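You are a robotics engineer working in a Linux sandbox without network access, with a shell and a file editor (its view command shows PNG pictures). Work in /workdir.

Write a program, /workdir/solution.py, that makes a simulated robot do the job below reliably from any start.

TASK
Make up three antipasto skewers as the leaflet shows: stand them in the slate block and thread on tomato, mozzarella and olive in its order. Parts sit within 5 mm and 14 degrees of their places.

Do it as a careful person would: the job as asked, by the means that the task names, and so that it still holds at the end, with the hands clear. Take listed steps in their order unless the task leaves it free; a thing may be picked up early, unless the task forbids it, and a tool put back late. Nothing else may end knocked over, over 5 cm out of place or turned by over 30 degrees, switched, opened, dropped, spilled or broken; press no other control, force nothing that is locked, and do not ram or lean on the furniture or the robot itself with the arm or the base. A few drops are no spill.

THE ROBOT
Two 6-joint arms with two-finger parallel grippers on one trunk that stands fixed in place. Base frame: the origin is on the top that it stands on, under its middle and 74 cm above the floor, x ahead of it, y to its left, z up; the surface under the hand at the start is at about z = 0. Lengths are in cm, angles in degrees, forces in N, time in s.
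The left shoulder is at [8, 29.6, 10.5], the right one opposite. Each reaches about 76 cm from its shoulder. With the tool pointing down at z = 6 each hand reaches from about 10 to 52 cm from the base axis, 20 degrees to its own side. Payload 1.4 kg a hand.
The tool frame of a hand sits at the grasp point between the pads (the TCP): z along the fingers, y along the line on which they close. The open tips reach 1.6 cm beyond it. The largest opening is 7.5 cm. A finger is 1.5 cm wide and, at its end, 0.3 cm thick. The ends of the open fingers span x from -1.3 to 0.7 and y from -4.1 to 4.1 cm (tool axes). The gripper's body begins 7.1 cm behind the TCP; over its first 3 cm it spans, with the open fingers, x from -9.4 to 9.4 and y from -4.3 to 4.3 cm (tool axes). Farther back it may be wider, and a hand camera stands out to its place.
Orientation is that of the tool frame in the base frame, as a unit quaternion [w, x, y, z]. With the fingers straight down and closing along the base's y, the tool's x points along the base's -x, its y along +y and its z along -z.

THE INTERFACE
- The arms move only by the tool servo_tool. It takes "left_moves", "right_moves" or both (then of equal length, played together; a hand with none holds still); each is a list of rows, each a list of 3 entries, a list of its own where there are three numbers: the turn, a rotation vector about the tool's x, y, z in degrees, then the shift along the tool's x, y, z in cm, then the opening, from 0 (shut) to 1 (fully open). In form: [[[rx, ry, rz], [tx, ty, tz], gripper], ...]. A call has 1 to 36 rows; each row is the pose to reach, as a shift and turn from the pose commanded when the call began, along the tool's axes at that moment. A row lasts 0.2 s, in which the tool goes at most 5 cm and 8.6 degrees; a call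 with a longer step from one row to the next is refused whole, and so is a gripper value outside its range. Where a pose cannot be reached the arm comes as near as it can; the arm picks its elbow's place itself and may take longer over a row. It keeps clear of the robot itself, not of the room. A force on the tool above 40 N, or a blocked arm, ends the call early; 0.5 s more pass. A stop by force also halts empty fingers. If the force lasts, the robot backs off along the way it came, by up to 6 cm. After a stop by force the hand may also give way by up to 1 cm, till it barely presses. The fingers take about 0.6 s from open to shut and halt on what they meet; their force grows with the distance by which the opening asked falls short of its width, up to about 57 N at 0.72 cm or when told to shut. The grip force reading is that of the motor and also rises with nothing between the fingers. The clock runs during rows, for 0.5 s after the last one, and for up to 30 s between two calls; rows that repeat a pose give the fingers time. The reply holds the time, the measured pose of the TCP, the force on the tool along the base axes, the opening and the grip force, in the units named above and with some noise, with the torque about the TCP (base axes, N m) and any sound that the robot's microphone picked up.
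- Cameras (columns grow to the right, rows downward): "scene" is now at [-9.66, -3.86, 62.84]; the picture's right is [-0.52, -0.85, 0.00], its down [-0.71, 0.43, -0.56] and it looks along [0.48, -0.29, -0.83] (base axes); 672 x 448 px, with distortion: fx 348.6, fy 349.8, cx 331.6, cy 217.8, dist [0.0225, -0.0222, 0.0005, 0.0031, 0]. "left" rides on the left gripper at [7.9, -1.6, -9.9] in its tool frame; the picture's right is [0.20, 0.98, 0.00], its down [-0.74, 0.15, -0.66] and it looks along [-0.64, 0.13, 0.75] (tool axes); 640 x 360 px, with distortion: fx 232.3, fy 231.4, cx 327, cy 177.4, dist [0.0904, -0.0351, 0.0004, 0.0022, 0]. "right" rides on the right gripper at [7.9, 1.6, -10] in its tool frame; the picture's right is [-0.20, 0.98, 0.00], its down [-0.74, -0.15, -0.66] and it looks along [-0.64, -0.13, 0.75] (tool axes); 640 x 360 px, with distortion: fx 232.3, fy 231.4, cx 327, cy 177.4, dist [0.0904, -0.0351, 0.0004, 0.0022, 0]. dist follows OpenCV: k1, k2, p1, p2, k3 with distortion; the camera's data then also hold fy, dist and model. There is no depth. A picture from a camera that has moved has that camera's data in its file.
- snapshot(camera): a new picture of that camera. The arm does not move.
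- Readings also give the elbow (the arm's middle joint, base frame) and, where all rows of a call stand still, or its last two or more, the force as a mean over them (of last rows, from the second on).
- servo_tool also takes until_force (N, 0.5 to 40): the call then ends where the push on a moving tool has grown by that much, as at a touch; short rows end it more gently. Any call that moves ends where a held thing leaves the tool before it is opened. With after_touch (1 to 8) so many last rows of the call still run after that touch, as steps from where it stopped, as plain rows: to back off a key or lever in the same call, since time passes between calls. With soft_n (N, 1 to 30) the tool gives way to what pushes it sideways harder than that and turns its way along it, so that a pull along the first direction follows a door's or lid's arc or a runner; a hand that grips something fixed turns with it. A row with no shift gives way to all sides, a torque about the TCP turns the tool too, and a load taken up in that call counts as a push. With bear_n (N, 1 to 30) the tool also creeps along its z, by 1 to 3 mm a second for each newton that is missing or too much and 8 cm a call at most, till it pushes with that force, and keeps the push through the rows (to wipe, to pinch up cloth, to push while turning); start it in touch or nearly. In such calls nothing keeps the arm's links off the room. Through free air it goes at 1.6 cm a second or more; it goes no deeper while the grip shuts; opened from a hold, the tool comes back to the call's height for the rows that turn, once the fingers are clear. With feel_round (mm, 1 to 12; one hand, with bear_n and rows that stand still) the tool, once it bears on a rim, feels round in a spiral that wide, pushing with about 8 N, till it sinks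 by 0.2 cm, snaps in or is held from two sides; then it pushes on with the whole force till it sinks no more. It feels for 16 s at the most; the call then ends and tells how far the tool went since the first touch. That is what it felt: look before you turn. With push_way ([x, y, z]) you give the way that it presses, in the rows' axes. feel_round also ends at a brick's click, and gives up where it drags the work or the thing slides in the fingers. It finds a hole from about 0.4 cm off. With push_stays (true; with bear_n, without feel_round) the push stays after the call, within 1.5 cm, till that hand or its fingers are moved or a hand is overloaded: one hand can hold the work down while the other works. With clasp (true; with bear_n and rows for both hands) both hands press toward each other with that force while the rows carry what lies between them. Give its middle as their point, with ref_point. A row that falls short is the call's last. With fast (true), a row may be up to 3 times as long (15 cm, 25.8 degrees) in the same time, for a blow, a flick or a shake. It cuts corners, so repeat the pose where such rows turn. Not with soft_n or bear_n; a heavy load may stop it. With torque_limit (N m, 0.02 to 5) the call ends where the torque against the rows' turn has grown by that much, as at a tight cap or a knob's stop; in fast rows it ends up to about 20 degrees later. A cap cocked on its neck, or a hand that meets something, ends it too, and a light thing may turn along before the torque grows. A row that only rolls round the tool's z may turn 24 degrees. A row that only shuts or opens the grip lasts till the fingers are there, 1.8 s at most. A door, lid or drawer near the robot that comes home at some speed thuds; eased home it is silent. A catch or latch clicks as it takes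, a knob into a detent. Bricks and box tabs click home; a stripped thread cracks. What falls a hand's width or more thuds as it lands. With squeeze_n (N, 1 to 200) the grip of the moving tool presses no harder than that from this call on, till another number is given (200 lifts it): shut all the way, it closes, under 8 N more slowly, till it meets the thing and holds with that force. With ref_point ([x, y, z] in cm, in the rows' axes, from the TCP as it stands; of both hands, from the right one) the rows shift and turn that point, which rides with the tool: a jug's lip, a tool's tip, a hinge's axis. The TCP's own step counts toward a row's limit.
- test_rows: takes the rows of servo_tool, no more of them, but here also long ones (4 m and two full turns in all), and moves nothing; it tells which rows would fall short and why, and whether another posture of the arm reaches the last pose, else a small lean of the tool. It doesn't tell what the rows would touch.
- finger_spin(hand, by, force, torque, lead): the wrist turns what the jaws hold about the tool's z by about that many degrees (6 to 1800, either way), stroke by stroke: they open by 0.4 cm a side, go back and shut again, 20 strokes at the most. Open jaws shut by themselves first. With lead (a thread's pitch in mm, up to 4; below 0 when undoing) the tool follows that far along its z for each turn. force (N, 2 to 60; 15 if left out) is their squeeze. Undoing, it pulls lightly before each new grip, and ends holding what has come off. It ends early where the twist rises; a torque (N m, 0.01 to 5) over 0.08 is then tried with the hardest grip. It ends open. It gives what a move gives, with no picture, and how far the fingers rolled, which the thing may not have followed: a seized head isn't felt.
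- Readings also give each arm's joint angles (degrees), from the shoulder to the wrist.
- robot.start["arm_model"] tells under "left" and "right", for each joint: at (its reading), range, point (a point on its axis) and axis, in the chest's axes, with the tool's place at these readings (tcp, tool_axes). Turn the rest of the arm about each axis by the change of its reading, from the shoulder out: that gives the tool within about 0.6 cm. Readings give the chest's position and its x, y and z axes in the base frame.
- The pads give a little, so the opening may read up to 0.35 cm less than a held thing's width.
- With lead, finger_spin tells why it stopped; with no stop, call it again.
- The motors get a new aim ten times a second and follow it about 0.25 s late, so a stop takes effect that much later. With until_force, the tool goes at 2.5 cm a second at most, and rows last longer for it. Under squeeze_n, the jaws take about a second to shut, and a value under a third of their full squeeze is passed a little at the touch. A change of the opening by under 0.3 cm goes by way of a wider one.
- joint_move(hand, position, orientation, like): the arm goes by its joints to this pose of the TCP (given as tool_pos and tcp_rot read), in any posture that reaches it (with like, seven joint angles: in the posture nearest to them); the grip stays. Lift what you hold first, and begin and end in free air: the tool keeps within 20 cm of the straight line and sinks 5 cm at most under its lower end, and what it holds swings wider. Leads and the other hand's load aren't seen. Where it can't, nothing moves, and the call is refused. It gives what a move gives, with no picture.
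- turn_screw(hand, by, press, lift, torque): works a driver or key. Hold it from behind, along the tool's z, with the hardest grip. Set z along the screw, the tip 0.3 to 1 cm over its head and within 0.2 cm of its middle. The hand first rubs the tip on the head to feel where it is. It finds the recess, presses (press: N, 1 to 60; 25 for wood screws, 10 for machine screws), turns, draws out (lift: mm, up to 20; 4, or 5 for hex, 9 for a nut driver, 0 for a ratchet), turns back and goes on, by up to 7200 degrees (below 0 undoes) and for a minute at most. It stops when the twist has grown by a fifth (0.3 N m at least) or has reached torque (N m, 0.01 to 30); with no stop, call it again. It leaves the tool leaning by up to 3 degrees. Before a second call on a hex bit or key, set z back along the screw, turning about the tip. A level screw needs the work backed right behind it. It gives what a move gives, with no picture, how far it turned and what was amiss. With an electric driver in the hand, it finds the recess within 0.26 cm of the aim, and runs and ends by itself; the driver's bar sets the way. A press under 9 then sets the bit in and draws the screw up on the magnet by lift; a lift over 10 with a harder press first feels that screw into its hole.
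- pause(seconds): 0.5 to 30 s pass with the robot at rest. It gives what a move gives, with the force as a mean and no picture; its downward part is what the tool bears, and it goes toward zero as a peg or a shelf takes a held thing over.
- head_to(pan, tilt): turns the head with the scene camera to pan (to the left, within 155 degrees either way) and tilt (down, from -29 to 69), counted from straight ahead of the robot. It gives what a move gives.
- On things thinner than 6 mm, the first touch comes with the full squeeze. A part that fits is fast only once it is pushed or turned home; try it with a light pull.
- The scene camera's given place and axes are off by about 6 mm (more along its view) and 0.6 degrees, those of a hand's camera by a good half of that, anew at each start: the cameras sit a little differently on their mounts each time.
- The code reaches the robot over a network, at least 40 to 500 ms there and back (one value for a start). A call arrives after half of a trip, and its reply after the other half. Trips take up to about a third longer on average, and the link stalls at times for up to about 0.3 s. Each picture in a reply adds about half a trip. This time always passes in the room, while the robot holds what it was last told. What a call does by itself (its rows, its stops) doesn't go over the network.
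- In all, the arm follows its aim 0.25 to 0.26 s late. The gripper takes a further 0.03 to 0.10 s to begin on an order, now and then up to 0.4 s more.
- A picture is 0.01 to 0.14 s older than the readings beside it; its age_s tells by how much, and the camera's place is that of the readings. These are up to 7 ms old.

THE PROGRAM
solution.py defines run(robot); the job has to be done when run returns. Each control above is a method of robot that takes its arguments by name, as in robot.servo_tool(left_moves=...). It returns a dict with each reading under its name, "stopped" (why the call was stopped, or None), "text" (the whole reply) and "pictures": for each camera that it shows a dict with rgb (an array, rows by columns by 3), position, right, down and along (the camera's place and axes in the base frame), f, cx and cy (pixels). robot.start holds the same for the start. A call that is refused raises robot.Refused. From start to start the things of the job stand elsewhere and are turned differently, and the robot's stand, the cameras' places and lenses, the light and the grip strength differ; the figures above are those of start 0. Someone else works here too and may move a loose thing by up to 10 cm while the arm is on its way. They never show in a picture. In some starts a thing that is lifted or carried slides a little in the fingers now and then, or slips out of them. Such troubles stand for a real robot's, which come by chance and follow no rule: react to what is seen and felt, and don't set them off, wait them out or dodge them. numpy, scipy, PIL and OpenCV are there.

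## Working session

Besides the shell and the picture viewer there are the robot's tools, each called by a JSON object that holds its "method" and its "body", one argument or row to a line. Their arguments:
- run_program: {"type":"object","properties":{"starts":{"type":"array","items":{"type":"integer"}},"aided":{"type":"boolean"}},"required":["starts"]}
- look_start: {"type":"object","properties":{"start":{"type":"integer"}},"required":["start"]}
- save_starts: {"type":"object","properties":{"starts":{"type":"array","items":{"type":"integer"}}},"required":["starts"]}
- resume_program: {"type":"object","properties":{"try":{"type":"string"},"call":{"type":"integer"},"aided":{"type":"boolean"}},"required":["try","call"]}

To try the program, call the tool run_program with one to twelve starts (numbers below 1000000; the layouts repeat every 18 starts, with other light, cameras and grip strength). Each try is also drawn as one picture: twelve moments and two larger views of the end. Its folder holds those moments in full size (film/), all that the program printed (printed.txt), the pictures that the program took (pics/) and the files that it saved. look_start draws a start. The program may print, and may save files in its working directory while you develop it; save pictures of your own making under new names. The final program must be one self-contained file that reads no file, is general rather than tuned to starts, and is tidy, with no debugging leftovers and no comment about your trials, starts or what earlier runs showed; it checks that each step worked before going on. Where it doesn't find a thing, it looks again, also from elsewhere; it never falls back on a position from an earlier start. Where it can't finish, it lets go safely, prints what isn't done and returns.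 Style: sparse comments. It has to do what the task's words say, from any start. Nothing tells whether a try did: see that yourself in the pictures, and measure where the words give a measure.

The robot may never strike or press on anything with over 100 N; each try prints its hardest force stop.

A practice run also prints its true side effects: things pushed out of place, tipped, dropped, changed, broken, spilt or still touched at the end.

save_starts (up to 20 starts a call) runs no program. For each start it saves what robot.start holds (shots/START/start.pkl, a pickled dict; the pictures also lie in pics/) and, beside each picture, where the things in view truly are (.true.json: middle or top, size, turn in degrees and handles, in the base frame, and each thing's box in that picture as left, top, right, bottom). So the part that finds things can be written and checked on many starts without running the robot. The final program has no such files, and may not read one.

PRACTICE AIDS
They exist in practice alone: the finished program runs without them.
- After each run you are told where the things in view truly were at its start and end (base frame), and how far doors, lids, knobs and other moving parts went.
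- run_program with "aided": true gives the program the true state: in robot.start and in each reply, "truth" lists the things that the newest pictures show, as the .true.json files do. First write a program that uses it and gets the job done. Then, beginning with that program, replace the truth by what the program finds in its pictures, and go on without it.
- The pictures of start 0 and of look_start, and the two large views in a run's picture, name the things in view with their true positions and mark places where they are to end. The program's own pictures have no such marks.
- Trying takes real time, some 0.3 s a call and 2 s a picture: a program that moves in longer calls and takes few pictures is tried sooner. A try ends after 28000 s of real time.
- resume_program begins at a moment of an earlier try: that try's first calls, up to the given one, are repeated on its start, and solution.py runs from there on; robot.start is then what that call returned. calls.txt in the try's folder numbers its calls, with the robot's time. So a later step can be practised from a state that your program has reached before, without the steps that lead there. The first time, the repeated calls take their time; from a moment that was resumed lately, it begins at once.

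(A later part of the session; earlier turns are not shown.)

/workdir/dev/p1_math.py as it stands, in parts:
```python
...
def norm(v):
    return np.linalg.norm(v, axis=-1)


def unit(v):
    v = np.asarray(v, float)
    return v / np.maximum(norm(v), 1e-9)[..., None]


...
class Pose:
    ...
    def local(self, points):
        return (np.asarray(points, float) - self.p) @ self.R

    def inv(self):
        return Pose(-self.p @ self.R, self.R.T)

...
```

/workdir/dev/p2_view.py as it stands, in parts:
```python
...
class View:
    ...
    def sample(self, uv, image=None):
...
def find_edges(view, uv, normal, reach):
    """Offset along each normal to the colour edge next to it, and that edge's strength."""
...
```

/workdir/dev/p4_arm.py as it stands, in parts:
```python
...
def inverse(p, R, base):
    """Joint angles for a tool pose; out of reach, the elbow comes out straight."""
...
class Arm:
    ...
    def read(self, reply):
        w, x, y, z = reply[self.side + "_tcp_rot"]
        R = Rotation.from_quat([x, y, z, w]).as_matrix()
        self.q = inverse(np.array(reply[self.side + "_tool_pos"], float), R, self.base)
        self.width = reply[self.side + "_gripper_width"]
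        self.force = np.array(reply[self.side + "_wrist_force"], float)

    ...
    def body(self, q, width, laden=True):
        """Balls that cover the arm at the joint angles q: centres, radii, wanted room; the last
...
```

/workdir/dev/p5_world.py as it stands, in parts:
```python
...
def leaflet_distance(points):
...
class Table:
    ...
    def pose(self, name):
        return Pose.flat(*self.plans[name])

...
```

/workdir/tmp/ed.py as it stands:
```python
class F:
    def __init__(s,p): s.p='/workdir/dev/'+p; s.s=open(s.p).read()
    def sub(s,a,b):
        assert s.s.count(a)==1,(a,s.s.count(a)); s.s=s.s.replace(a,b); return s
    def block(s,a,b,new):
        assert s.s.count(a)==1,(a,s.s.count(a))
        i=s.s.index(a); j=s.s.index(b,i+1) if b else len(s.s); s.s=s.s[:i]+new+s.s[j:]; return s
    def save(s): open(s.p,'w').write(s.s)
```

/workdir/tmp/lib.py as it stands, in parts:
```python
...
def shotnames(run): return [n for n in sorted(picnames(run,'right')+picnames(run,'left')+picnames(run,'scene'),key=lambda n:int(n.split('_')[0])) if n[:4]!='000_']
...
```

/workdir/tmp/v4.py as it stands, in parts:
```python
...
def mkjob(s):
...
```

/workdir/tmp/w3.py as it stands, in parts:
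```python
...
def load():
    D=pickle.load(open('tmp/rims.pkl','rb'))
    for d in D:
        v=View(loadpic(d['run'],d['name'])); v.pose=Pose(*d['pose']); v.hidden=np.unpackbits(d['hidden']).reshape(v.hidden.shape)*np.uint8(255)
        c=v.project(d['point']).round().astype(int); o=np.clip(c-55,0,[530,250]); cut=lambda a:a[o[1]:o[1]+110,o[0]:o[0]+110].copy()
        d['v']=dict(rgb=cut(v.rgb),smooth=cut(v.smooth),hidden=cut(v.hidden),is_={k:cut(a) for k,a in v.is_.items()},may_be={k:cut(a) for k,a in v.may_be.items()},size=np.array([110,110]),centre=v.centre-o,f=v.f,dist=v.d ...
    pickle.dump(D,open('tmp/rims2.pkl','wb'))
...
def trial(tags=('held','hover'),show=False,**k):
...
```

```bash
cd /workdir && sed -n 290,545p dev/p7_job.py
```

```text
        self.feel()
        view = self.look()
        tool, seen, kind, looks = self.arm.tool(), self.in_hand(), self.held.kind, self.held.looks
        if fresh:
            new, fit = seen.fitted(view, 0.2, 1.5, 0.1, tool(PAD))
        else:
            new, fit = seen.fitted(view, 0.1, 0.5, 0.05, tool(PAD), (4, 3, 2, 2))
        sight = unit(seen.point - view.pose.p)
        depth = (new.point - seen.point) @ sight
        new.point -= sight * depth * looks / (looks + 1)
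        if fit.share < 0.8:
            other, trial = self.slid(view, seen)
            if trial.merit > 1.4 * fit.merit:
                note("SLID", kind, fit.count, fit.seen, trial.count, trial.seen, other.point - seen.point, angle(other.axis, seen.axis).round())
                new, fit, looks = other, trial, -1
        bore = ""
        if kind != "skewer":
            near = new.axis * np.sign(new.axis @ -sight)
            axis, dark = find_bore(view, new, near)
            bore = (round(dark, 2), round(lean_of(axis @ tool.R) - lean_of(new.axis @ tool.R), 1), round(np.degrees(axis @ tool.R[:, 1]), 1))
            if dark < 0.3:
                axis, dark = find_bore(view, new)
            if dark > 0.5 and angle(axis, near) > 14 and abs(axis @ tool.R[:, 1]) < 0.5:
                note("TURNED", axis, new.axis, dark)
                new.axis = axis
        note("  regard", kind, round(fit.share, 2), fit.count, "moved", tool.R.T @ (new.point - seen.point), "depth", round(depth, 2), "at", tool.local(new.point), self.arm.width, "bore", bore)
        keep("held", view, kind=kind, point=new.point, axis=new.axis, tool=(tool.p, tool.R))
        if fit.share > 0.5:
            self.hold(new.seen_from(tool))
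            self.held.looks = looks + 1
        return view

    def slid(self, view, seen):
        """The best fit of the held thing from other places between the pads."""
        tool = self.arm.tool()
        if seen.kind == "skewer":
            starts = [Piece(seen.kind, tool(PAD) + M @ (seen.along(s) - tool(PAD)), M @ seen.axis)
                      for s in np.arange(-4, 2.1, 0.6) for M in (turn(a * tool.R[:, 1]) for a in range(-16, 17, 4))]
        else:
            starts = [Piece(seen.kind, seen.point + z * UP, seen.axis) for z in np.arange(-1.5, 1.1, 0.3)]
        fits = [start.fitted(view, 0.1, 1.5, 0.2, tool(PAD), (4, 3, 2, 2)) for start in starts]
        return max(fits, key=lambda f: f[1].merit - f[1].surprise)

    def pick(self, piece, R):
        arm, kind = self.arm, piece.kind
        arm.opening = opening_for(kind)
        self.mover.travel(arm.solve(self.grasp_point(piece) - R @ PAD - 7 * R[:, 2], R))
        for back in (2.5, 0):
            view = self.look(stock=True)
            if kind != "skewer":
                note("hover", piece.view is view, piece.point, true_near(kind, piece.point))
                keep("hover", view, kind=kind, point=piece.point, axis=piece.axis)
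            if kind == "skewer":
                there = not back or self.is_there(view, piece, 0.6)
            else:
                there = piece.view is view or not back and view.share(piece.pixels(view, 0.7), kind) > 0.6
            if not there:
                raise Setback(f"the {kind} is no longer where it was")
            if self.grasp_room(piece, R[None])[0] < 0:
                raise Setback(f"something is in the way of the {kind}")
            goal = self.grasp_point(piece) - R @ PAD - back * R[:, 2]
            stopped = arm.straight(goal - arm.tool().p) if back else arm.settle(Pose(goal, R), within=0.12, tries=3)
            if stopped:
                raise Setback(f"the hand was stopped before the {kind}: {stopped}")
        arm.grip(0, squeeze_n=200 if kind == "skewer" else 10)
        self.hold(piece.seen_from(arm.tool()))
        self.feel()
        self.table.pieces.remove(piece)
        if kind != "skewer":
            self.cleared.append(np.r_[piece.point[:2], self.table.level(piece.point)])
        arm.straight((5.5 if kind == "skewer" else 4) * UP, 0.8)
        self.regard(fresh=True)

    def align(self, R, target, within):
        """Settles the held thing, upright, at a point that target() gives anew after each look."""
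        arm = self.arm
        for k in range(7):
            axis = R @ self.held.axis
            upright = swing(axis, UP * np.sign(axis[2])) @ R
            pose = Pose(target() - upright @ self.held.point, upright)
            if norm(pose(self.held.point) - self.in_hand().point) > 2.5 or angle(upright[:, 2], arm.tool().R[:, 2]) > 6:
                self.mover.travel(arm.reach(pose.p + 2 * UP, pose.R))
            arm.settle(pose, self.held.point, within * 0.7)
            view = self.regard()
            if view.sighted["slate"] is False:
                raise Setback("the slate is no longer where it was")
            miss = self.in_hand().point - target()
            note("align", miss, true_offset(self.held.kind, self.in_hand(), target(), view))
            if norm(miss[:2]) < within + 0.015 * k and abs(miss[2]) < 0.4:
                return view
        raise Setback(f"the {self.held.kind} could not be lined up")

    def let_go(self):
        arm = self.arm
        arm.sync()
        arm.grip(opening_for(self.held.kind))
        self.hold(None)
        arm.straight(-7 * arm.tool().R[:, 2])

    def put_down(self):
        arm = self.arm
        pose = self.parking()
        self.mover.travel(arm.solve(pose.p + 4 * UP, pose.R))
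        self.look(stock=True)
        self.regard()
        arm.settle(pose.shifted(0.9 * UP), within=0.3, tries=1)
        arm.straight(-1.1 * UP, 0.3, until_force=5)
        self.feel()
        piece = self.in_hand()
        piece.axis, piece.doubt = resting(piece.kind, piece.axis), 1.0
        self.let_go()
        self.table.pieces.append(piece)

    def stand(self, hole):
        arm, R = self.arm, self.delivery(hole)
        for offset in 0.15 * PROBES:
            self.align(R, lambda: self.seat(hole, "skewer").along(SLATE[2] - SLATE_FLOOR + 0.55) + offset, 0.05)
            self.offered = True
            stopped = arm.straight(-2.5 * UP, 0.3, until_force=7)
            self.feel()
            view = self.look()
            starts = [Piece("skewer", self.seat(hole, "skewer").along(z), on="slate") for z in np.arange(0, 2.2, 0.35)]
            seen, fit = max((s.fitted(view, 0.1, slide=0.2, reaches=(4, 3, 2, 2)) for s in starts), key=lambda f: f[1].share)
            note("down", bool(stopped), self.in_hand().point - self.seat(hole, "skewer").point, seen.point - self.seat(hole, "skewer").point, fit.count, fit.seen)
            keep("down", view, kind="skewer", point=seen.point, axis=seen.axis, on="slate")
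            if fit.share > 0.6 and seen.point[2] < SLATE[2] - 0.8:
                return
            self.touched(view, SLATE[2])
        raise Setback("the skewer would not go into its hole")

    def touched(self, view, height):
        """Corrects the held thing's distance from the camera by a touch at a known height, and backs off."""
        seen, looks = self.in_hand(), self.held.looks
        sight = unit(seen.point - view.pose.p)
        if abs(height - seen.point[2]) < 0.7:
            seen.point += sight * np.clip(0.7 * (height - seen.point[2]) / min(sight[2], -0.3), -0.5, 0.5)
            note("touched", height, self.in_hand().point[2], seen.point - self.in_hand().point)
            self.hold(seen.seen_from(self.arm.tool()))
            self.held.looks = looks + 10
        self.arm.sync()
        self.arm.straight(2.5 * UP, 0.8)
        self.regard()

    def thread(self, hole):
        arm, kind, skewer = self.arm, self.held.kind, self.stacks[hole][0]
        touch = skewer.along(SKEWER_LENGTH)[2] + SHAPES[kind][2]
        R = self.delivery(hole)
        for offset in 0.2 * PROBES:
            self.align(R, lambda: np.r_[skewer.point[:2], touch + 0.7] + offset, 0.08)
            self.offered = True
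            stopped = arm.straight(-2.8 * UP, 0.3, until_force=6)
            view = self.regard()
            note("onto", bool(stopped), self.in_hand().point[2] - touch, arm.force, true_near(kind, self.in_hand().point))
            if self.in_hand().point[2] < touch - 1.3:
                arm.sync()
                stopped = arm.straight((self.release_height(hole, kind) - self.in_hand().point[2]) * UP, 0.5, until_force=6)
                note("lowered", bool(stopped), self.in_hand().point[2], arm.force)
                return
            self.touched(view, touch)
        raise Setback(f"the {kind} would not go onto the pin")

    def search(self, kind):
        """Looks for a kind of piece with the head, and then with the hand round the slate."""
        table = self.table
        for by, pan in itertools.product((50, -50), (0, 45, -45)):
            if not table.loose(kind):
                table.take_stock(self.swing_aside(by, pan), 125)
        for x, y in itertools.product((0, -18, 18), (10, -10, 24, -24)):
            if not table.loose(kind):
                with contextlib.suppress(Setback):
                    self.view_from(table.pose("slate")([x, y, 0]), 30, 0, 10)
        if not table.loose(kind):
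            raise Setback(f"no {kind} was found")

    def fetch(self, kind, hole):
        """Takes up the handiest piece of a kind, after moving it if it lies badly."""
        for _ in range(4):
            self.search(kind)
            piece = max(self.table.loose(kind), key=lambda p: max(self.direct_grasps(p, hole)[1].max(), -1) - 2 * p.failures)
            piece.failures += 1
            if kind != "skewer":
                self.examine(piece)
            R = self.grasp(piece, *self.direct_grasps(piece, hole))
            if R is not None:
                return self.pick(piece, R)
            R = self.grasp(piece, *self.moving_grasps(piece))
            if R is None:
                raise Setback(f"there is no room to grasp the {kind}")
            self.pick(piece, R)
            self.put_down()
        raise Setback(f"the {kind} could not be taken well")

    def regroup(self):
        """After a setback: lifts the hand clear, puts food down and looks the table over again."""
        arm = self.arm
        arm.sync()
        with contextlib.suppress(Setback):
            if self.held:
                self.feel()
        if not self.held:
            arm.grip(max(arm.width + 1, 3.5))
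        arm.straight(np.clip(22 - arm.tool().p[2], 1, 12) * UP)
        if self.held and self.held.kind != "skewer":
            self.put_down()
        elif not self.held:
            for by in (50, -50):
                self.table.take_stock(self.swing_aside(by), 125)
            audit(self.table)

    def seated(self, hole, kind):
        """Whether the piece has come to its place, seen from here or else from other sides."""
        seat = self.seat(hole, kind)
        self.table.pieces.append(seat)
        for yaw in (None, 0, 60, -60):
            with contextlib.suppress(Setback):
                view = self.look() if yaw is None else self.view_from(seat.along(1.5 * (kind == "skewer")), 24, yaw, 35, False)
                if self.is_there(view, seat, 0.6):
                    self.stacks[hole].append(seat)
                    return True
        self.table.pieces.remove(seat)
        return False

    def place(self, kind, hole):
        self.offered, trouble = False, None
        for _ in range(10):
            try:
                if trouble:
                    self.regroup()
                if not self.offered or self.held:
                    if not self.held:
                        self.fetch(kind, hole)
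                    self.stand(hole) if kind == "skewer" else self.thread(hole)
                    self.let_go()
                self.offered = False
                if self.seated(hole, kind):
                    note("PLACED", kind, hole)
                    return
                raise Setback(f"the {kind} did not stay in its place")
            except Setback as why:
                note("SETBACK", why)
                trouble = why
        raise trouble

    def run(self):
        self.survey()
        self.calibrate()
        for layer in (("skewer",) * 3, *LAYERS):
            for hole, kind in enumerate(layer):
                self.place(kind, hole)
        self.swing_aside(0)
        note("DONE")
```

```bash
cd /workdir && cat tmp/w1.py tmp/w3.py tmp/lib.py tmp/t7.py tmp/v5.py tmp/v4.py tmp/moves.py
```

```text
# builds a small data set of crops' views for rim tests
from lib import *
H=[];V=[]
for run in sorted(os.path.basename(d) for p in sys.argv[1].split(',') for d in glob.glob('runs/%s_*'%p)):
  r=Replay(run); arm=Arm(r,'left' if r.num%18 in (5,6,17) else 'right'); fresh=False; seq=[]
  for k in kept(run):
    if k['kind']=='skewer': continue
    if k['tag']=='examine': seq=[]
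    if k['tag']=='hover': fresh=True
    if k['tag'] in('hover','examine'):
        T=[t for t in k['truth'] if k['kind'] in t['name'] and norm(np.array(t['centre'])-k['point'])<2.5]
        if T and T[0]['tilt'] in (0,180): V.append((run,k,np.array(T[0]['centre'])))
    if k['tag']=='held' and fresh: seq.append(k)
    if k['tag']!='held' or not 15.8<k['point'][2]<17 or not fresh: continue
    T=[t for t in k['truth'] if k['kind'] in t['name'] and t['centre'][2]>15]; fresh=False
    if not T or 6<T[0]['tilt']<174: continue
    p=k['point']; s=unit(p-k['pose'][0]); true=p+s*(T[0]['centre'][2]-p[2])/s[2]
    loc=Pose(*k['tool']).local(true); ax=UP@k['tool'][1]
    for j in seq: H.append((run,j,Pose(*j['tool'])(loc),j['tool'][1]@ax))
def pack(run,k):
    v=keptview(run,k)
    if 'hidden' not in k:
        r=Replay(run); arm=Arm(r,'left' if r.num%18 in (5,6,17) else 'right'); arm.width=2*SHAPES[k['kind']][0]+(-.05 if k['tag']=='held' else 1.7); arm.hide_hand(v,v.pose@arm.mount.inv())
    return dict(run=run,n=k['n'],tag=k['tag'],kind=k['kind'],name=shotnames(run)[k['shot']-1],pose=k['pose'],hidden=np.packbits(v.hidden>0),point=k['point'])
D=[dict(pack(a,k),true=t,axis=ax) for a,k,t,ax in H]+[dict(pack(a,k),true=t,axis=UP) for a,k,t in V]
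pickle.dump(D,open('tmp/rims.pkl','wb')); print(len(H),len(V))
from lib import *
import lib
def load():
    D=pickle.load(open('tmp/rims.pkl','rb'))
    for d in D:
        v=View(loadpic(d['run'],d['name'])); v.pose=Pose(*d['pose']); v.hidden=np.unpackbits(d['hidden']).reshape(v.hidden.shape)*np.uint8(255)
        c=v.project(d['point']).round().astype(int); o=np.clip(c-55,0,[530,250]); cut=lambda a:a[o[1]:o[1]+110,o[0]:o[0]+110].copy()
        d['v']=dict(rgb=cut(v.rgb),smooth=cut(v.smooth),hidden=cut(v.hidden),is_={k:cut(a) for k,a in v.is_.items()},may_be={k:cut(a) for k,a in v.may_be.items()},size=np.array([110,110]),centre=v.centre-o,f=v.f,dist=v.dist,colour=v.colour,sides=None)
    pickle.dump(D,open('tmp/rims2.pkl','wb'))
if not os.path.exists('tmp/rims2.pkl') or os.path.getmtime('tmp/rims2.pkl')<os.path.getmtime('tmp/rims.pkl'): load()
D=pickle.load(open('tmp/rims2.pkl','rb'))
for d in D:
    v=View.__new__(View); v.__dict__.update(d['v']); v.pose=Pose(*d['pose']); d['v']=v
P={}
def fe(view, uv, normal, reach):
    t = np.arange(-reach - 1.0, reach + 5.01, 0.5); n=int(4*reach+5)
    along = normal[:, ::-1] * [1, -1]
    spots = uv[:, None] + t[:, None] * normal[:, None]
    img=view.smooth if P['gamma']==1 else (view.smooth/400)**P['gamma']*400
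    profile = sum(view.sample(spots + s * along[:, None],img) for s in (-0.8, 0, 0.8)) / 3
    change = profile[:, 2:] - profile[:, :-2]
    other_hue = np.clip(norm(np.cross(unit(profile[:, n-2:n].mean(1)), view.colour)) / 0.15 - 0.8, 0, 1)
    change -= P['un'] * (other_hue[:, None] * (change @ view.colour))[..., None] * view.colour
    level=profile[:, 1:-1].mean((1, 2))[:, None] + 8
    slope = norm(change) / level
    t = t[1:-1]
    peak = (slope[:, 1:-1] >= slope[:, :-2]) & (slope[:, 1:-1] >= slope[:, 2:])
    strength = (peak * slope[:, 1:-1])[:,:n-4]; sp=spots[:,2:n-2]
    inner=np.max([view.sample(sp - s * normal[:, None], view.sides[0])*w for s,w in P['inner']],0)
    outer=view.sample(sp + 2.5 * normal[:, None], view.sides[1])
    score=strength/(1+strength/P['sat'])* (0.15 + 0.85 * inner) * (1 - 0.9 * outer)
    if P['calm']:
        pk=peak*slope[:,1:-1]
        beyond=np.max([pk[:,j:j+n-4] for j in range(2,9)],0)
        score=score/np.sqrt(1+(beyond/P['calm'])**2)
    k = np.argmax(score * np.exp(-0.5 * (t[1:n-3] / reach) ** 2), 1) + 1
    rows = np.arange(len(uv))
    a, b, c = slope[rows, k - 1], slope[rows, k], slope[rows, k + 1]
    offset = t[k] + 0.25 * np.clip((a - c) / np.minimum(a - 2 * b + c, -1e-9), -1, 1)
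    return offset, (strength*(0.15 + 0.85 * inner) * (1 - 0.9 * outer))[rows, k - 1]*P['gain']
def trial(tags=('held','hover'),show=False,**k):
    P.update(dict(gamma=1,un=.88,inner=((1.5,1),(2.5,1)),sat=9,calm=0,gain=1)); P.update(k); lib.find_edges=fe
    rng=np.random.default_rng(0); out=[]
    for i,d in enumerate(D):
        if d['tag'] not in tags: continue
        v=d['v']; s=unit(d['point']-v.pose.p); off=(-.6,.6)[i%2]
        p=Piece(d['kind'],(d['true'] if d['tag']=='held' else d['point'])+off*s+rng.normal(0,.08,3),d['axis'])
        new,fit=p.fitted(v,1.0,reaches=(6,4,3,2,2))
        e=(new.point-d['true'])@s if d['tag']=='held' else (new.point-d['true'])[2]/s[2]
        out.append((d['kind'],d['tag'],e,fit.share,d,new))
    txt=[]
    for tag in tags:
      for kind in SHAPES:
        X=np.array([o[2:4] for o in out if o[0]==kind and o[1]==tag]); txt.append('%5.2f %.2f %.2f|'%(np.median(X[:,0]),X[:,0].std(),X[:,1].mean()))
    print(*txt,k,flush=True)
    if show:
        out.sort(key=lambda o:-(abs(o[2])+2*(1-o[3]))); ims=[]
        for o in out[:27]:
            v=o[4]['v']; im=cv2.resize(bgr(v)[20:90,17:93],None,fx=2,fy=2,interpolation=cv2.INTER_CUBIC); draw(im,v.project(o[5].edges(v.pose.p)[0]),sc=2,off=np.array([17,20]))
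            cv2.putText(im,'%s.%d %.1f %.2f'%(o[4]['run'][9:],o[4]['n'],o[2],o[3]),(2,10),0,.38,(0,255,255),1); ims.append(im)
        tile(ims,9,'tmp/a.png')
if __name__=='__main__':
    deep=((1.5,1),(2.5,1),(4,.8),(6,.6))
    trial()
    trial(un=0); trial(un=.5); trial(un=.7); trial(gamma=.45,gain=2); trial(gamma=.45,gain=2,un=.5)
    for un in (0,.5,.88):
        trial(un=un,sat=.06,calm=.06,inner=deep); trial(un=un,sat=.03,calm=.03,inner=deep,gamma=.45,gain=2)
import sys,os,json,pickle,glob,time; sys.path.insert(0,'/workdir/dev')
for f in sorted(glob.glob('/workdir/dev/p[0-9]_*.py')): exec(compile(open(f).read(),f,'exec'))
np.set_printoptions(precision=2, suppress=True, linewidth=170)
class Fake:
    def __init__(s,n): s.start=pickle.load(open(f'/workdir/shots/{n}/start.pkl','rb'))
def things(s):
    T={}
    for c in ('scene','left','right'):
        for t in json.load(open(f'/workdir/shots/{s}/pics/000_{c}.true.json'))['things']: T[(t['name'],tuple(t['centre']))]=t
    return list(T.values())
def bgr(v,dim=True):
    im=v.rgb[:,:,::-1].astype(np.uint8).copy()
    if dim: im[v.hidden>0]=im[v.hidden>0]//2+np.array([60,0,0],np.uint8)
    return im
def tile(ims,cols,fn,sc=1):
    H=max(i.shape[0] for i in ims);W=max(i.shape[1] for i in ims)
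    M=np.zeros((-(-len(ims)//cols)*H,cols*W,3),np.uint8)
    for k,i in enumerate(ims): M[k//cols*H:k//cols*H+i.shape[0],k%cols*W:k%cols*W+i.shape[1]]=i
    cv2.imwrite(fn,cv2.resize(M,None,fx=sc,fy=sc,interpolation=cv2.INTER_AREA if sc<1 else cv2.INTER_CUBIC))
def note(*a): pass
def loadpic(run,name):
    j=json.load(open(f'/workdir/runs/{run}/pics/{name}.json')); j['rgb']=cv2.imread(f'/workdir/runs/{run}/pics/{name}.png')[:,:,::-1]
    return j
def picnames(run,side): return sorted(os.path.basename(f)[:-4] for f in glob.glob(f'/workdir/runs/{run}/pics/*_{side}.png'))
class Replay:
    def __init__(s,run):
        s.run=run; n=int(run.split('start')[1]); s.num=n
        s.start=pickle.load(open(f'/workdir/shots/{n}/start.pkl','rb'))
    def snapshot(s,camera): return {'pictures':{camera:loadpic(s.run,s.name)}}
def truetable(s):
    T={t['name']:t for t in things(s)}; table=Table()
    for n,k in(('slate','slate block'),('board','beech board'),('leaflet','leaflet')):
        if k in T: table.plans[n]=np.array([*T[k]['centre'][:2],T[k]['yaw']])
    sk=[t for t in things(s) if 'skewer' in t['name']]
    sg=1 if not sk else np.sign(table.pose('slate').local(sk[0]['centre'])[0])
    table.plans['holder']=np.r_[table.pose('slate')([23*sg,0,0])[:2],table.plans['slate'][2]]
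    return table
def draw(im,uv,col=(0,255,0),sc=1,off=(0,0)):
    for u in uv:
        if np.all(np.abs(u)<5000): cv2.circle(im,tuple(((u-off+.5)*sc*16-8).round().astype(int)),10,col,-1,cv2.LINE_AA,4)
import functools
@functools.cache
def kept(run): return pickle.load(open(f'/workdir/runs/{run}/keep.pkl','rb'))
@functools.cache
def shotnames(run): return [n for n in sorted(picnames(run,'right')+picnames(run,'left')+picnames(run,'scene'),key=lambda n:int(n.split('_')[0])) if n[:4]!='000_']
def keptview(run,k):
    v=View(loadpic(run,shotnames(run)[k['shot']-1])); v.pose=Pose(*k['pose'])
    if 'hidden' in k: v.hidden=np.unpackbits(k['hidden']).reshape(v.hidden.shape)*np.uint8(255)
    return v
from lib import *
# usage: runs tags kinds W,H,scale,cols nlo:nhi[:step]
tags=sys.argv[2].split(','); kinds=sys.argv[3].split(',')
W,H,sc,cols=[float(a) for a in sys.argv[4].split(',')]; W,H,cols=int(W),int(H),int(cols)
rng=[int(a) for a in sys.argv[5].split(':')] if len(sys.argv)>5 else [0,9999]
ims=[]
for run in sys.argv[1].split(','):
  for k in [k for k in kept(run) if k['tag'] in tags and (k['kind'] in kinds or kinds==['all']) and rng[0]<=k['n']<=rng[1]][::rng[2] if len(rng)>2 else 1]:
    v=keptview(run,k); p=Piece(k['kind'],k['point'],k['axis'],on=k.get('on'))
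    c=v.project(p.along(1.7 if p.kind=='skewer' else 0)).round().astype(int); o=np.clip(c-[W//2,H//2],0,[640-W,360-H])
    im=cv2.resize(bgr(v)[o[1]:o[1]+H,o[0]:o[0]+W],None,fx=sc,fy=sc,interpolation=cv2.INTER_CUBIC)
    draw(im,v.project(p.edges(v.pose.p)[0]),sc=sc,off=o)
    if p.kind!='skewer': draw(im,v.project(p.along(np.array([SHAPES[p.kind][2]-.08]))),(255,255,0),sc=sc,off=o)
    cv2.putText(im,str(k['n'])+k['tag'],(4,14),0,.5,(0,255,255),1); ims.append(im)
tile(ims,cols,'tmp/a.png')
from lib import *
# show whole shots by call number: run n,n,n [scale] [cols]
run=sys.argv[1]; ns=[int(a) for a in sys.argv[2].split(',')]
T=pickle.load(open(f'/workdir/runs/{run}/truths.pkl','rb')); calls=[n for n,_ in T]; ims=[]
for n in ns:
    i=int(np.argmin(np.abs(np.array(calls)-n))); name=shotnames(run)[i]
    K=[k for k in kept(run) if k['shot']==i+1]
    v=keptview(run,K[0]) if K else View(loadpic(run,name)); im=bgr(v)
    for k in K: draw(im,v.project(Piece(k['kind'],k['point'],k['axis'],on=k.get('on')).edges(v.pose.p)[0]))
    cv2.putText(im,str(calls[i]),(4,20),0,.7,(0,255,255),2); ims.append(im)
tile(ims,int(sys.argv[4]) if len(sys.argv)>4 else 2,'tmp/a.png',float(sys.argv[3]) if len(sys.argv)>3 else 1)
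from lib import *
def mkjob(s):
    job=Job(Fake(s)); job.table=table=truetable(s)
    for a in job.arms: a.q=np.r_[a.q[0],FOLDED,a.q[4:]]
    job.arm,other=sorted(job.arms,key=lambda arm:norm(table.pose('slate').p-arm.base)); job.mover=Mover(job.arm,other,table)
    table.pieces=[Piece('skewer',table.pose('holder')([x,0,HOLDER_FLOOR]),on='holder') for x in HOLDER_HOLES]
    for t in things(s):
        for k in SHAPES:
            if k in t['name'] and 'tub' not in t['name'] and 'jar' not in t['name']: table.pieces.append(Piece(k,t['centre']))
    return job
if __name__=='__main__':
  for s in (0,1,4,5,6,7):
    job=mkjob(s); arm=job.arm; slate=job.table.pose('slate').p; holder=job.table.pose('holder').p
    out=[]
    for point,distance,yaw,pitch in [(slate, 34, 0, 15), (slate, 29, -55, 15), (slate, 29, 55, 15), ((slate + holder) / 2, 31, 0, 30)]:
      for down in (-.33,-.55,0):
        yaws, pitches = grid(YAWS, np.arange(-10, 56, 5.0))
        R = attitude(heading(point - arm.base) + yaws, pitches)
        q = arm.solve(point - R @ arm.mount(distance * unit([0, down, 1])), R)
        room = job.mover.room(q)
        k = np.argmax(np.minimum(room, 2) - np.hypot(yaws - yaw, pitches - pitch) / 100)
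        out.append('%.1f/%d/%d'%(room[k],yaws[k],pitches[k]))
      out.append('|')
    print(s,*out)
import pickle,sys,glob,numpy as np
# when did fixed things move?
for d in sorted(glob.glob('/workdir/runs/%s*'%sys.argv[1])):
    last={}
    for n,t in pickle.load(open(d+'/truths.pkl','rb')):
        for x in t or []:
            if any(k in x['name'] for k in ('leaflet','slate','board','tub','jar','bottle')):
                c=np.r_[x['centre'],x['yaw']/10]
                if x['name'] in last and np.abs(c-last[x['name']][1]).max()>0.11: print(d[14:],x['name'],'between',last[x['name']][0],n,last[x['name']][1],c)
                last[x['name']]=n,c
```

```bash
cd /workdir && cat > tmp/e1.py <<'EOF'
from ed import F
f=F('p2_view.py')
f.block('def find_edges(','class Fit:','''def find_edges(view, uv, normal, reach):
    """Offset along each normal to the colour edge next to it, and that edge's strength."""
    t = np.arange(-reach - 1.0, reach + 5.01, 0.5)
    n = 4 * reach + 1
    along = normal[:, ::-1] * [1, -1]
    spots = uv[:, None] + t[:, None] * normal[:, None]
    profile = sum(view.sample(spots + s * along[:, None]) for s in (-0.8, 0, 0.8)) / 3
    food = view.colour.any()
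    if food:
        profile = 400 * (profile / 400) ** 0.8
    change = profile[:, 2:] - profile[:, :-2]
    # Before a background of another hue, a change of brightness alone may be only shading.
    other_hue = np.clip(norm(np.cross(unit(profile[:, n + 2:n + 4].mean(1)), view.colour)) / 0.15 - 0.8, 0, 1)
    change -= 0.6 * (other_hue[:, None] * (change @ view.colour))[..., None] * view.colour
    slope = norm(change) / (profile[:, 1:-1].mean((1, 2))[:, None] + 8) * (1.25 if food else 1)
    peaks = slope[:, 1:-1] * ((slope[:, 1:-1] >= slope[:, :-2]) & (slope[:, 1:-1] >= slope[:, 2:]))
    t, spots, strength = t[2:n + 2], spots[:, 2:n + 2], peaks[:, :n]
    if view.sides:
        depths = ((1.5, 1), (2.5, 1), (4, 0.8), (6, 0.6))[:4 if food else 2]
        inner = np.max([w * view.sample(spots - s * normal[:, None], view.sides[0]) for s, w in depths], 0)
        outer = view.sample(spots + 2.5 * normal[:, None], view.sides[1])
        strength = strength * (0.15 + 0.85 * inner) * (1 - 0.9 * outer)
    score = strength * np.exp(-0.5 * (t / reach) ** 2)
    if food:
        score /= np.hypot(1, np.max([peaks[:, j:j + n] for j in range(2, 9)], 0) / 0.15)
    k, rows = score.argmax(1), np.arange(len(uv))
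    a, b, c = (slope[rows, k + j] for j in range(3))
    return t[k] + 0.25 * np.clip((a - c) / np.minimum(a - 2 * b + c, -1e-9), -1, 1), strength[rows, k]


''').save()
EOF
PYTHONPATH=$PYTHONPATH:tmp python3 tmp/e1.py
cat > tmp/w4.py <<'EOF'
import lib
orig=lib.find_edges
import w3
w3.trial(gamma=.8,gain=1.25,un=.6,inner=((1.5,1),(2.5,1),(4,.8),(6,.6)),calm=.12)
w3.fe=orig
w3.trial()
EOF
PYTHONPATH=$PYTHONPATH:tmp python3 tmp/w4.py; ls runs/019_start7; head -c 1500 runs/019_start7/calls.txt; python3 - <<'EOF'
import json
for s in (0,2,7):
    T={}
    for c in ('scene','left','right'):
        for t in json.load(open(f'/workdir/shots/{s}/pics/000_{c}.true.json'))['things']: T[(t['name'],tuple(t['centre']))]=t
    print(s,[ (k[0],k[1]) for k in T])
EOF
```

```text
-0.03 0.17 0.92| -0.09 0.33 0.94| -0.08 0.23 0.94| -0.04 0.34 0.91|  0.13 0.27 0.96| -0.39 0.32 0.91| {'gamma': 0.8, 'gain': 1.25, 'un': 0.6, 'inner': ((1.5, 1), (2.5, 1), (4, 0.8), (6, 0.6)), 'calm': 0.12}
-0.03 0.17 0.92| -0.10 0.34 0.94| -0.08 0.23 0.93| -0.04 0.34 0.91|  0.12 0.27 0.96| -0.40 0.47 0.90| {}
calls.txt
film
film.png
keep.pkl
out.txt
pics
printed.txt
solution.py
truths.pkl
1 2.5 s servo_tool
2 4.9 s servo_tool
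3 6.2 s head_to
4 6.3 s snapshot
5 8.2 s head_to
6 8.3 s snapshot
7 10.8 s head_to
8 10.9 s snapshot
9 16.1 s servo_tool
10 17.3 s head_to
11 17.5 s snapshot
12 21.2 s servo_tool
13 22.3 s head_to
14 22.4 s snapshot
15 26.8 s test_rows
16 29.0 s servo_tool
17 29.1 s snapshot
18 30.2 s test_rows
19 32.9 s servo_tool
20 33.0 s snapshot
21 33.4 s test_rows
22 37.5 s servo_tool
23 37.6 s snapshot
24 38.0 s test_rows
25 41.5 s servo_tool
26 41.6 s snapshot
27 45.3 s test_rows
28 49.6 s servo_tool
29 49.7 s snapshot
30 51.3 s servo_tool
31 52.8 s servo_tool
32 54.2 s servo_tool
33 55.3 s head_to
34 55.4 s snapshot
35 59.6 s servo_tool
36 60.7 s head_to
37 60.8 s snapshot
38 64.5 s test_rows
39 68.9 s servo_tool
40 69.0 s snapshot
41 72.3 s servo_tool
42 73.7 s servo_tool
43 75.8 s servo_tool
44 76.9 s head_to
45 77.0 s snapshot
46 81.0 s servo_tool
47 82.1 s head_to
48 82.2 s snapshot
49 85.9 s test_rows
50 89.8 s servo_tool
51 89.9 s snapshot
52 93.2 s servo_tool
53 93.3 s snapshot
54 95.7 s servo_tool
55 96.9 s servo_tool
56 99.0 s servo_tool
57 99.1 s snapshot
58 101.3 s test_rows
59 104.7 s servo_tool
60 106.5 s servo_tool
61 108.4 s servo_tool
62 110.2 s servo_tool
63 112.0 s servo_tool
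64 112.1 s snapshot
65 114.3 s servo_tool
66 116.1 s servo_tool
67 116.3 s snapshot
68 118.8 s servo_tool
69 119.0 s snapshot
70 120.4 s servo_tool
71 122.0 s servo_tool
72 122.1 s snapshot
73 125.2 s test_rows
74 128.8 s servo_tool
75 129.0 s snapshot
76 10 [('cherry tomato', (10.0, -1.1, 1.3)), ('mozzarella ball', (40.8, -20.7, 1.3)), ('pitted olive', (32.0, -12.2, 1.4)), ('buffet skewer', (52.7, -43.5, 7.3)), ('pitted olive', (19.8, -23.2, 1.4)), ('mozzarella ball', (4.8, -14.0, 1.3)), ('cherry tomato', (25.7, -35.1, 1.3)), ('buffet skewer', (56.6, -47.4, 7.3)), ('cherry tomato', (25.4, 5.4, 1.3)), ('mozzarella ball', (33.2, -2.8, 1.3)), ('pitted olive', (9.6, -16.0, 1.4)), ('slate block', (36.4, -27.2, 1.4)), ('mozzarella tub', (38.0, 30.9, 3.8)), ('green olives jar', (27.9, 42.1, 8.0)), ('leaflet', (59.9, -15.3, 13.3)), ('beech board', (21.2, -8.5, 0.6))]
2 [('cherry tomato', (42.3, -13.9, 1.3)), ('mozzarella ball', (13.2, 3.5, 1.3)), ('pitted olive', (19.1, -11.9, 2.6)), ('buffet skewer', (52.7, -43.5, 7.3)), ('pitted olive', (35.9, -10.7, 1.1)), ('mozzarella ball', (10.2, -16.7, 1.3)), ('cherry tomato', (32.2, -1.6, 1.3)), ('buffet skewer', (56.6, -47.4, 7.3)), ('cherry tomato', (29.1, 3.3, 1.3)), ('mozzarella ball', (18.4, -23.1, 1.3)), ('pitted olive', (4.7, -12.4, 1.4)), ('mozzarella tub', (38.0, 30.9, 3.8)), ('slate block', (36.4, -27.2, 1.4)), ('green olives jar', (27.9, 42.1, 8.0)), ('beech board', (21.2, -8.5, 0.6)), ('leaflet', (65.1, -7.5, 13.3))]
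7 [('buffet skewer', (14.8, -17.0, 7.3)), ('cherry tomato', (39.5, -26.5, 1.3)), ('mozzarella ball', (20.6, -47.4, 1.3)), ('pitted olive', (31.0, -16.1, 1.4)), ('buffet skewer', (11.0, -13.1, 7.3)), ('pitted olive', (31.7, -21.2, 1.4)), ('mozzarella ball', (51.4, -44.6, 2.5)), ('cherry tomato', (52.3, -57.9, 1.3)), ('buffet skewer', (7.1, -9.2, 7.3)), ('cherry tomato', (42.9, -32.8, 1.3)), ('mozzarella ball', (32.0, -58.6, 1.3)), ('pitted olive', (31.9, -51.9, 1.4)), ('leaflet', (-0.2, -51.1, 13.3)), ('mozzarella tub', (25.7, -87.5, 3.8)), ('beech board', (42.4, -48.1, 0.6)), ('slate block', (27.2, -29.3, 1.4))]
```

```bash
cd /workdir && PYTHONPATH=$PYTHONPATH:tmp python3 tmp/moves.py 019; awk '$1>=218 && $1<=236' runs/019_start7/out.txt | cut -c1-220; echo; awk '$1>=450 && $1<=472' runs/019_start7/out.txt | cut -c1-220; sed -n '222,236p;455,472p' runs/019_start7/calls.txt | tr '\n' ';'
```

```text
019_start7 leaflet between 227 233 [ -0.2 -51.1  13.3  13.8] [ -0.7 -51.5  13.3  13.8]
019_start7 leaflet between 462 464 [ -0.7 -51.5  13.3  13.8] [ -0.8 -51.3  13.3  13.9]
219       searched slate 51 42 [ 0.01  0.   -0.01]
219     sight slate 51 42 2.6
219   regard tomato 0.82 14 moved [0.03 0.   0.01] depth -0.09 at [-0.05  0.03  0.47] 2.94 bore (1.84, 10.9, -2.1)
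219 align [ 0.04 -0.11 -0.03] ('TRUE off', array([ 0.03, -0.4 ,  2.1 ]), 'err', array([ 0.01,  0.29, -0.13]), 19)
222       searched slate 50 42 [ 0.  0. -0.]
222     sight slate 50 42 2.8
222   regard tomato 0.82 14 moved [-0.   -0.01 -0.01] depth -0.09 at [-0.06  0.02  0.45] 2.94 bore (1.94, 10.2, -2.2)
222 align [-0.03 -0.    0.12] ('TRUE off', array([-0.08, -0.31,  2.2 ]), 'err', array([ 0.05,  0.3 , -0.08]), 19)
224     sight slate 45 40 1.6
224   regard tomato 0.81 13 moved [-0.02 -0.03 -0.02] depth -0.11 at [-0.07 -0.    0.43] 2.94 bore (1.94, 1.2, 1.0)
224 onto True 0.14213707022594768 [-0.7  0.2 -2.4] (array([ 23. , -23.8,  15.9]), 22)
224 touched 15.700000000000001 15.842137070225949 [ 0.33 -0.03 -0.06]
227     sight slate 23 22 2.7
227 TURNED [ 0.18 -0.06  0.98] [-0.07 -0.04  1.  ] 1.8380019664764404
227   regard tomato 0.82 14 moved [-0.02  0.03 -0.02] depth -0.16 at [-0.29 -0.01  0.68] 2.94 bore (1.84, 14.4, -2.3)
233     sight slate 29 28 3.0
233 TURNED [-0.28 -0.01  0.96] [-0.01  0.    1.  ] 1.618057370185852
233   regard tomato 0.82 14 moved [0.03 0.03 0.02] depth -0.16 at [-0.26  0.02  0.7 ] 2.94 bore (0.12, 0.7, 5.4)
233 align [ 0.1  -0.28  0.19] ('TRUE off', array([-0.57, -0.45,  2.1 ]), 'err', array([0.69, 0.18, 0.09]), 33)
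236       searched slate 59 49 [ 0. -0. -0.]
236     sight slate 59 49 2.1
236   regard tomato 0.82 14 moved [ 0.03 -0.03  0.01] depth -0.14 at [-0.23 -0.01  0.71] 2.94 bore (1.63, 12.1, -2.3)
236 align [-0.13 -0.03 -0.19] ('TRUE off', array([-0.78, -0.27,  2.  ]), 'err', array([ 0.65,  0.23, -0.19]), 17)

456       audit slate [0.19 0.54] 0.4 leaflet [-1.38 -0.1 ] 1.1 board [0.24 0.23] 0.8 [0, 0, 1]
459       audit slate [0.19 0.54] 0.4 leaflet [-1.38 -0.1 ] 1.1 board [0.2  0.35] 1.0 [0, 0, 1]
459 examine olive True [ 32.48 -51.58   1.28] [-0.04  0.07  1.  ] 1.38 (array([ 31.9, -51.9,   1.4]), 0)
460   grasp olive [ 32.48 -51.58   1.28] lean -40.0 pitch -40.0 yaw -90.0 1.44
462       searched slate 48 31 [-0.02 -0.01 -0.  ]
462     sight slate 48 31 3.5
462       audit slate [0.19 0.54] 0.4 leaflet [-1.38 -0.1 ] 1.1 board [0.2  0.35] 1.0 [0, 0, 1]
462 hover True [ 32.13 -51.5    1.26] (array([ 31.9, -51.9,   1.4]), 0)
464       searched slate 33 19 [-0.02 -0.   -0.01]
464     sight slate 33 19 1.8
464       audit slate [0.19 0.54] 0.4 leaflet [-1.28 -0.3 ] 0.1 board [0.2  0.35] 1.0 [0, 0, 1]
464 hover False [ 32.13 -51.5    1.26] (array([ 31.9, -51.9,   1.4]), 0)
469       searched slate 69 46 [-0.02  0.   -0.01]
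469     sight slate 69 46 1.5
469   regard olive 0.86 12 moved [-0.08  0.13 -0.01] depth 0.02 at [-0.2   0.04  0.96] 2.11 bore (1.95, -4.7, -1.0)
470 parking 4.53 [ 33.77 -48.21   3.42] [-0.01 -0.    1.  ] [ 0.64 -0.   -0.77]
472       searched slate 101 76 [-0.02  0.01 -0.01]
472     sight slate 101 76 2.1
472       audit slate [0.19 0.54] 0.4 leaflet [-1.18 -0.3 ] 0.1 board [0.31 0.57] 0.3 [0, 0, 0]
222 356.5 s snapshot;223 362.5 s servo_tool;224 362.6 s snapshot;225 363.7 s joint_move;226 365.1 s servo_tool;227 365.2 s snapshot;228 366.6 s servo_tool;229 368.5 s servo_tool;230 370.3 s servo_tool;231 372.1 s servo_tool;232 373.9 s servo_tool;233 374.1 s snapshot;234 375.7 s servo_tool;235 377.6 s servo_tool;236 377.7 s snapshot;455 727.7 s head_to;456 727.8 s snapshot;457 729.0 s test_rows;458 731.7 s servo_tool;459 731.8 s snapshot;460 734.0 s test_rows;461 737.6 s servo_tool;462 737.8 s snapshot;463 740.0 s servo_tool;464 740.1 s snapshot;465 742.8 s servo_tool;466 744.6 s servo_tool;467 747.5 s servo_tool;468 749.1 s servo_tool;469 749.3 s snapshot;470 753.5 s test_rows;471 754.8 s servo_tool;472 754.9 s snapshot;
```

```bash
cd /workdir && cat > tmp/x1.py <<'EOF'
from v4 import *
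run='019_start7'; job=mkjob(7); arm=job.arm; T=pickle.load(open(f'runs/{run}/truths.pkl','rb')); calls=[n for n,_ in T]
print(job.table.plans)
out=[]
for i,name in enumerate(shotnames(run)):
    if 'right' not in name: continue
    j=json.load(open(f'runs/{run}/pics/{name}.json')); j['rgb']=np.zeros((8,8,3))
    u,_,vt=np.linalg.svd(np.array([j['right'],j['down'],j['along']]).T); read=Pose(j['position'],u@vt)@arm.mount.inv()
    q=inverse(read.p,read.R,arm.base); c,r,w,_=arm.body(q,4.7); d=leaflet_distance(job.table.pose('leaflet').local(c[0]))-r
    k=d.argmin(); out.append((d[k],calls[i],k-len(r),q,c[0,k],r[k]))
for o in sorted(out,key=lambda o:o[0])[:14]: print(*o)
print()
for o in out:
    if 220<o[1]<240 or 455<o[1]<475: print(*o)
EOF
PYTHONPATH=$PYTHONPATH:tmp python3 tmp/x1.py
```

```text
{'slate': array([ 27.2, -29.3, 135. ]), 'board': array([ 42.4, -48.1, 135. ]), 'leaflet': array([ -0.2, -51.1, 138. ]), 'holder': array([ 10.94, -13.04, 135.  ])}
-1.624971475217726 233 -4 [ 56.24 -54.98 134.6   63.49 -46.35  39.91] [ -4.9  -46.31  25.65] 6.0
-0.6196519274003485 464 -48 [-64.93  36.78  91.98  71.58  31.99  57.48] [ 20.79 -60.04   4.33] 1.2
-0.2966212622980364 462 -48 [-67.68  36.61  83.31  81.95  31.02  53.59] [ 19.56 -61.89   8.05] 1.2
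1.144848806124655 469 -36 [-62.    33.89  95.03  71.39  33.26  61.57] [ 22.01 -58.48   5.74] 1.2
1.7971413445120872 246 -4 [ 60.62 -47.44 132.4   76.48 -37.09  53.16] [ -2.56 -45.2   28.36] 6.0
1.8369347101839812 224 -4 [ 35.64 -47.31 130.97  58.07 -25.81  27.78] [ -8.15 -40.14  28.4 ] 6.0
1.842700697979418 214 -4 [ 36.23 -47.22 131.06  57.62 -25.46  28.14] [ -8.02 -40.27  28.43] 6.0
2.4035633244225476 212 -4 [ 35.93 -45.97 127.89  63.23 -24.82  27.81] [ -7.75 -39.96  28.85] 6.0
2.5529681829804254 222 -4 [ 36.   -45.62 126.86  64.43 -25.28  27.98] [ -7.65 -39.91  28.96] 6.0
2.6049048164477124 227 -4 [ 35.52 -45.56 125.51  61.65 -25.79  27.71] [ -7.71 -39.79  28.98] 6.0
2.6897514015585067 219 -4 [ 35.91 -45.32 127.01  64.42 -25.45  27.93] [ -7.58 -39.84  29.06] 6.0
2.7052425772699547 217 -4 [ 36.04 -45.27 125.19  61.55 -25.35  27.99] [ -7.55 -39.86  29.08] 6.0
2.7914620271673822 242 -4 [ 40.34 -44.65 131.89  62.19 -28.6   31.78] [ -6.62 -40.72  29.28] 6.0
3.2679569213609554 236 -4 [ 39.56 -43.64 125.74  67.62 -27.56  31.26] [ -6.5  -40.33  29.61] 6.0

2.5529681829804254 222 -4 [ 36.   -45.62 126.86  64.43 -25.28  27.98] [ -7.65 -39.91  28.96] 6.0
1.8369347101839812 224 -4 [ 35.64 -47.31 130.97  58.07 -25.81  27.78] [ -8.15 -40.14  28.4 ] 6.0
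2.6049048164477124 227 -4 [ 35.52 -45.56 125.51  61.65 -25.79  27.71] [ -7.71 -39.79  28.98] 6.0
-1.624971475217726 233 -4 [ 56.24 -54.98 134.6   63.49 -46.35  39.91] [ -4.9  -46.31  25.65] 6.0
3.2679569213609554 236 -4 [ 39.56 -43.64 125.74  67.62 -27.56  31.26] [ -6.5  -40.33  29.61] 6.0
11.936066374705014 459 -92 [-39.18  11.63  93.48  64.52  -2.61  -0.2 ] [ 28.88 -52.96   9.93] 0.15
-0.2966212622980364 462 -48 [-67.68  36.61  83.31  81.95  31.02  53.59] [ 19.56 -61.89   8.05] 1.2
-0.6196519274003485 464 -48 [-64.93  36.78  91.98  71.58  31.99  57.48] [ 20.79 -60.04   4.33] 1.2
1.144848806124655 469 -36 [-62.    33.89  95.03  71.39  33.26  61.57] [ 22.01 -58.48   5.74] 1.2
4.457303978076268 472 -9 [-57.42  24.74 102.78  66.01  35.24  70.41] [ 24.53 -58.99  17.12] 5.0
4.461774210498319 473 -9 [-57.41  24.74 102.79  66.01  35.25  70.4 ] [ 24.53 -58.98  17.12] 5.0
```

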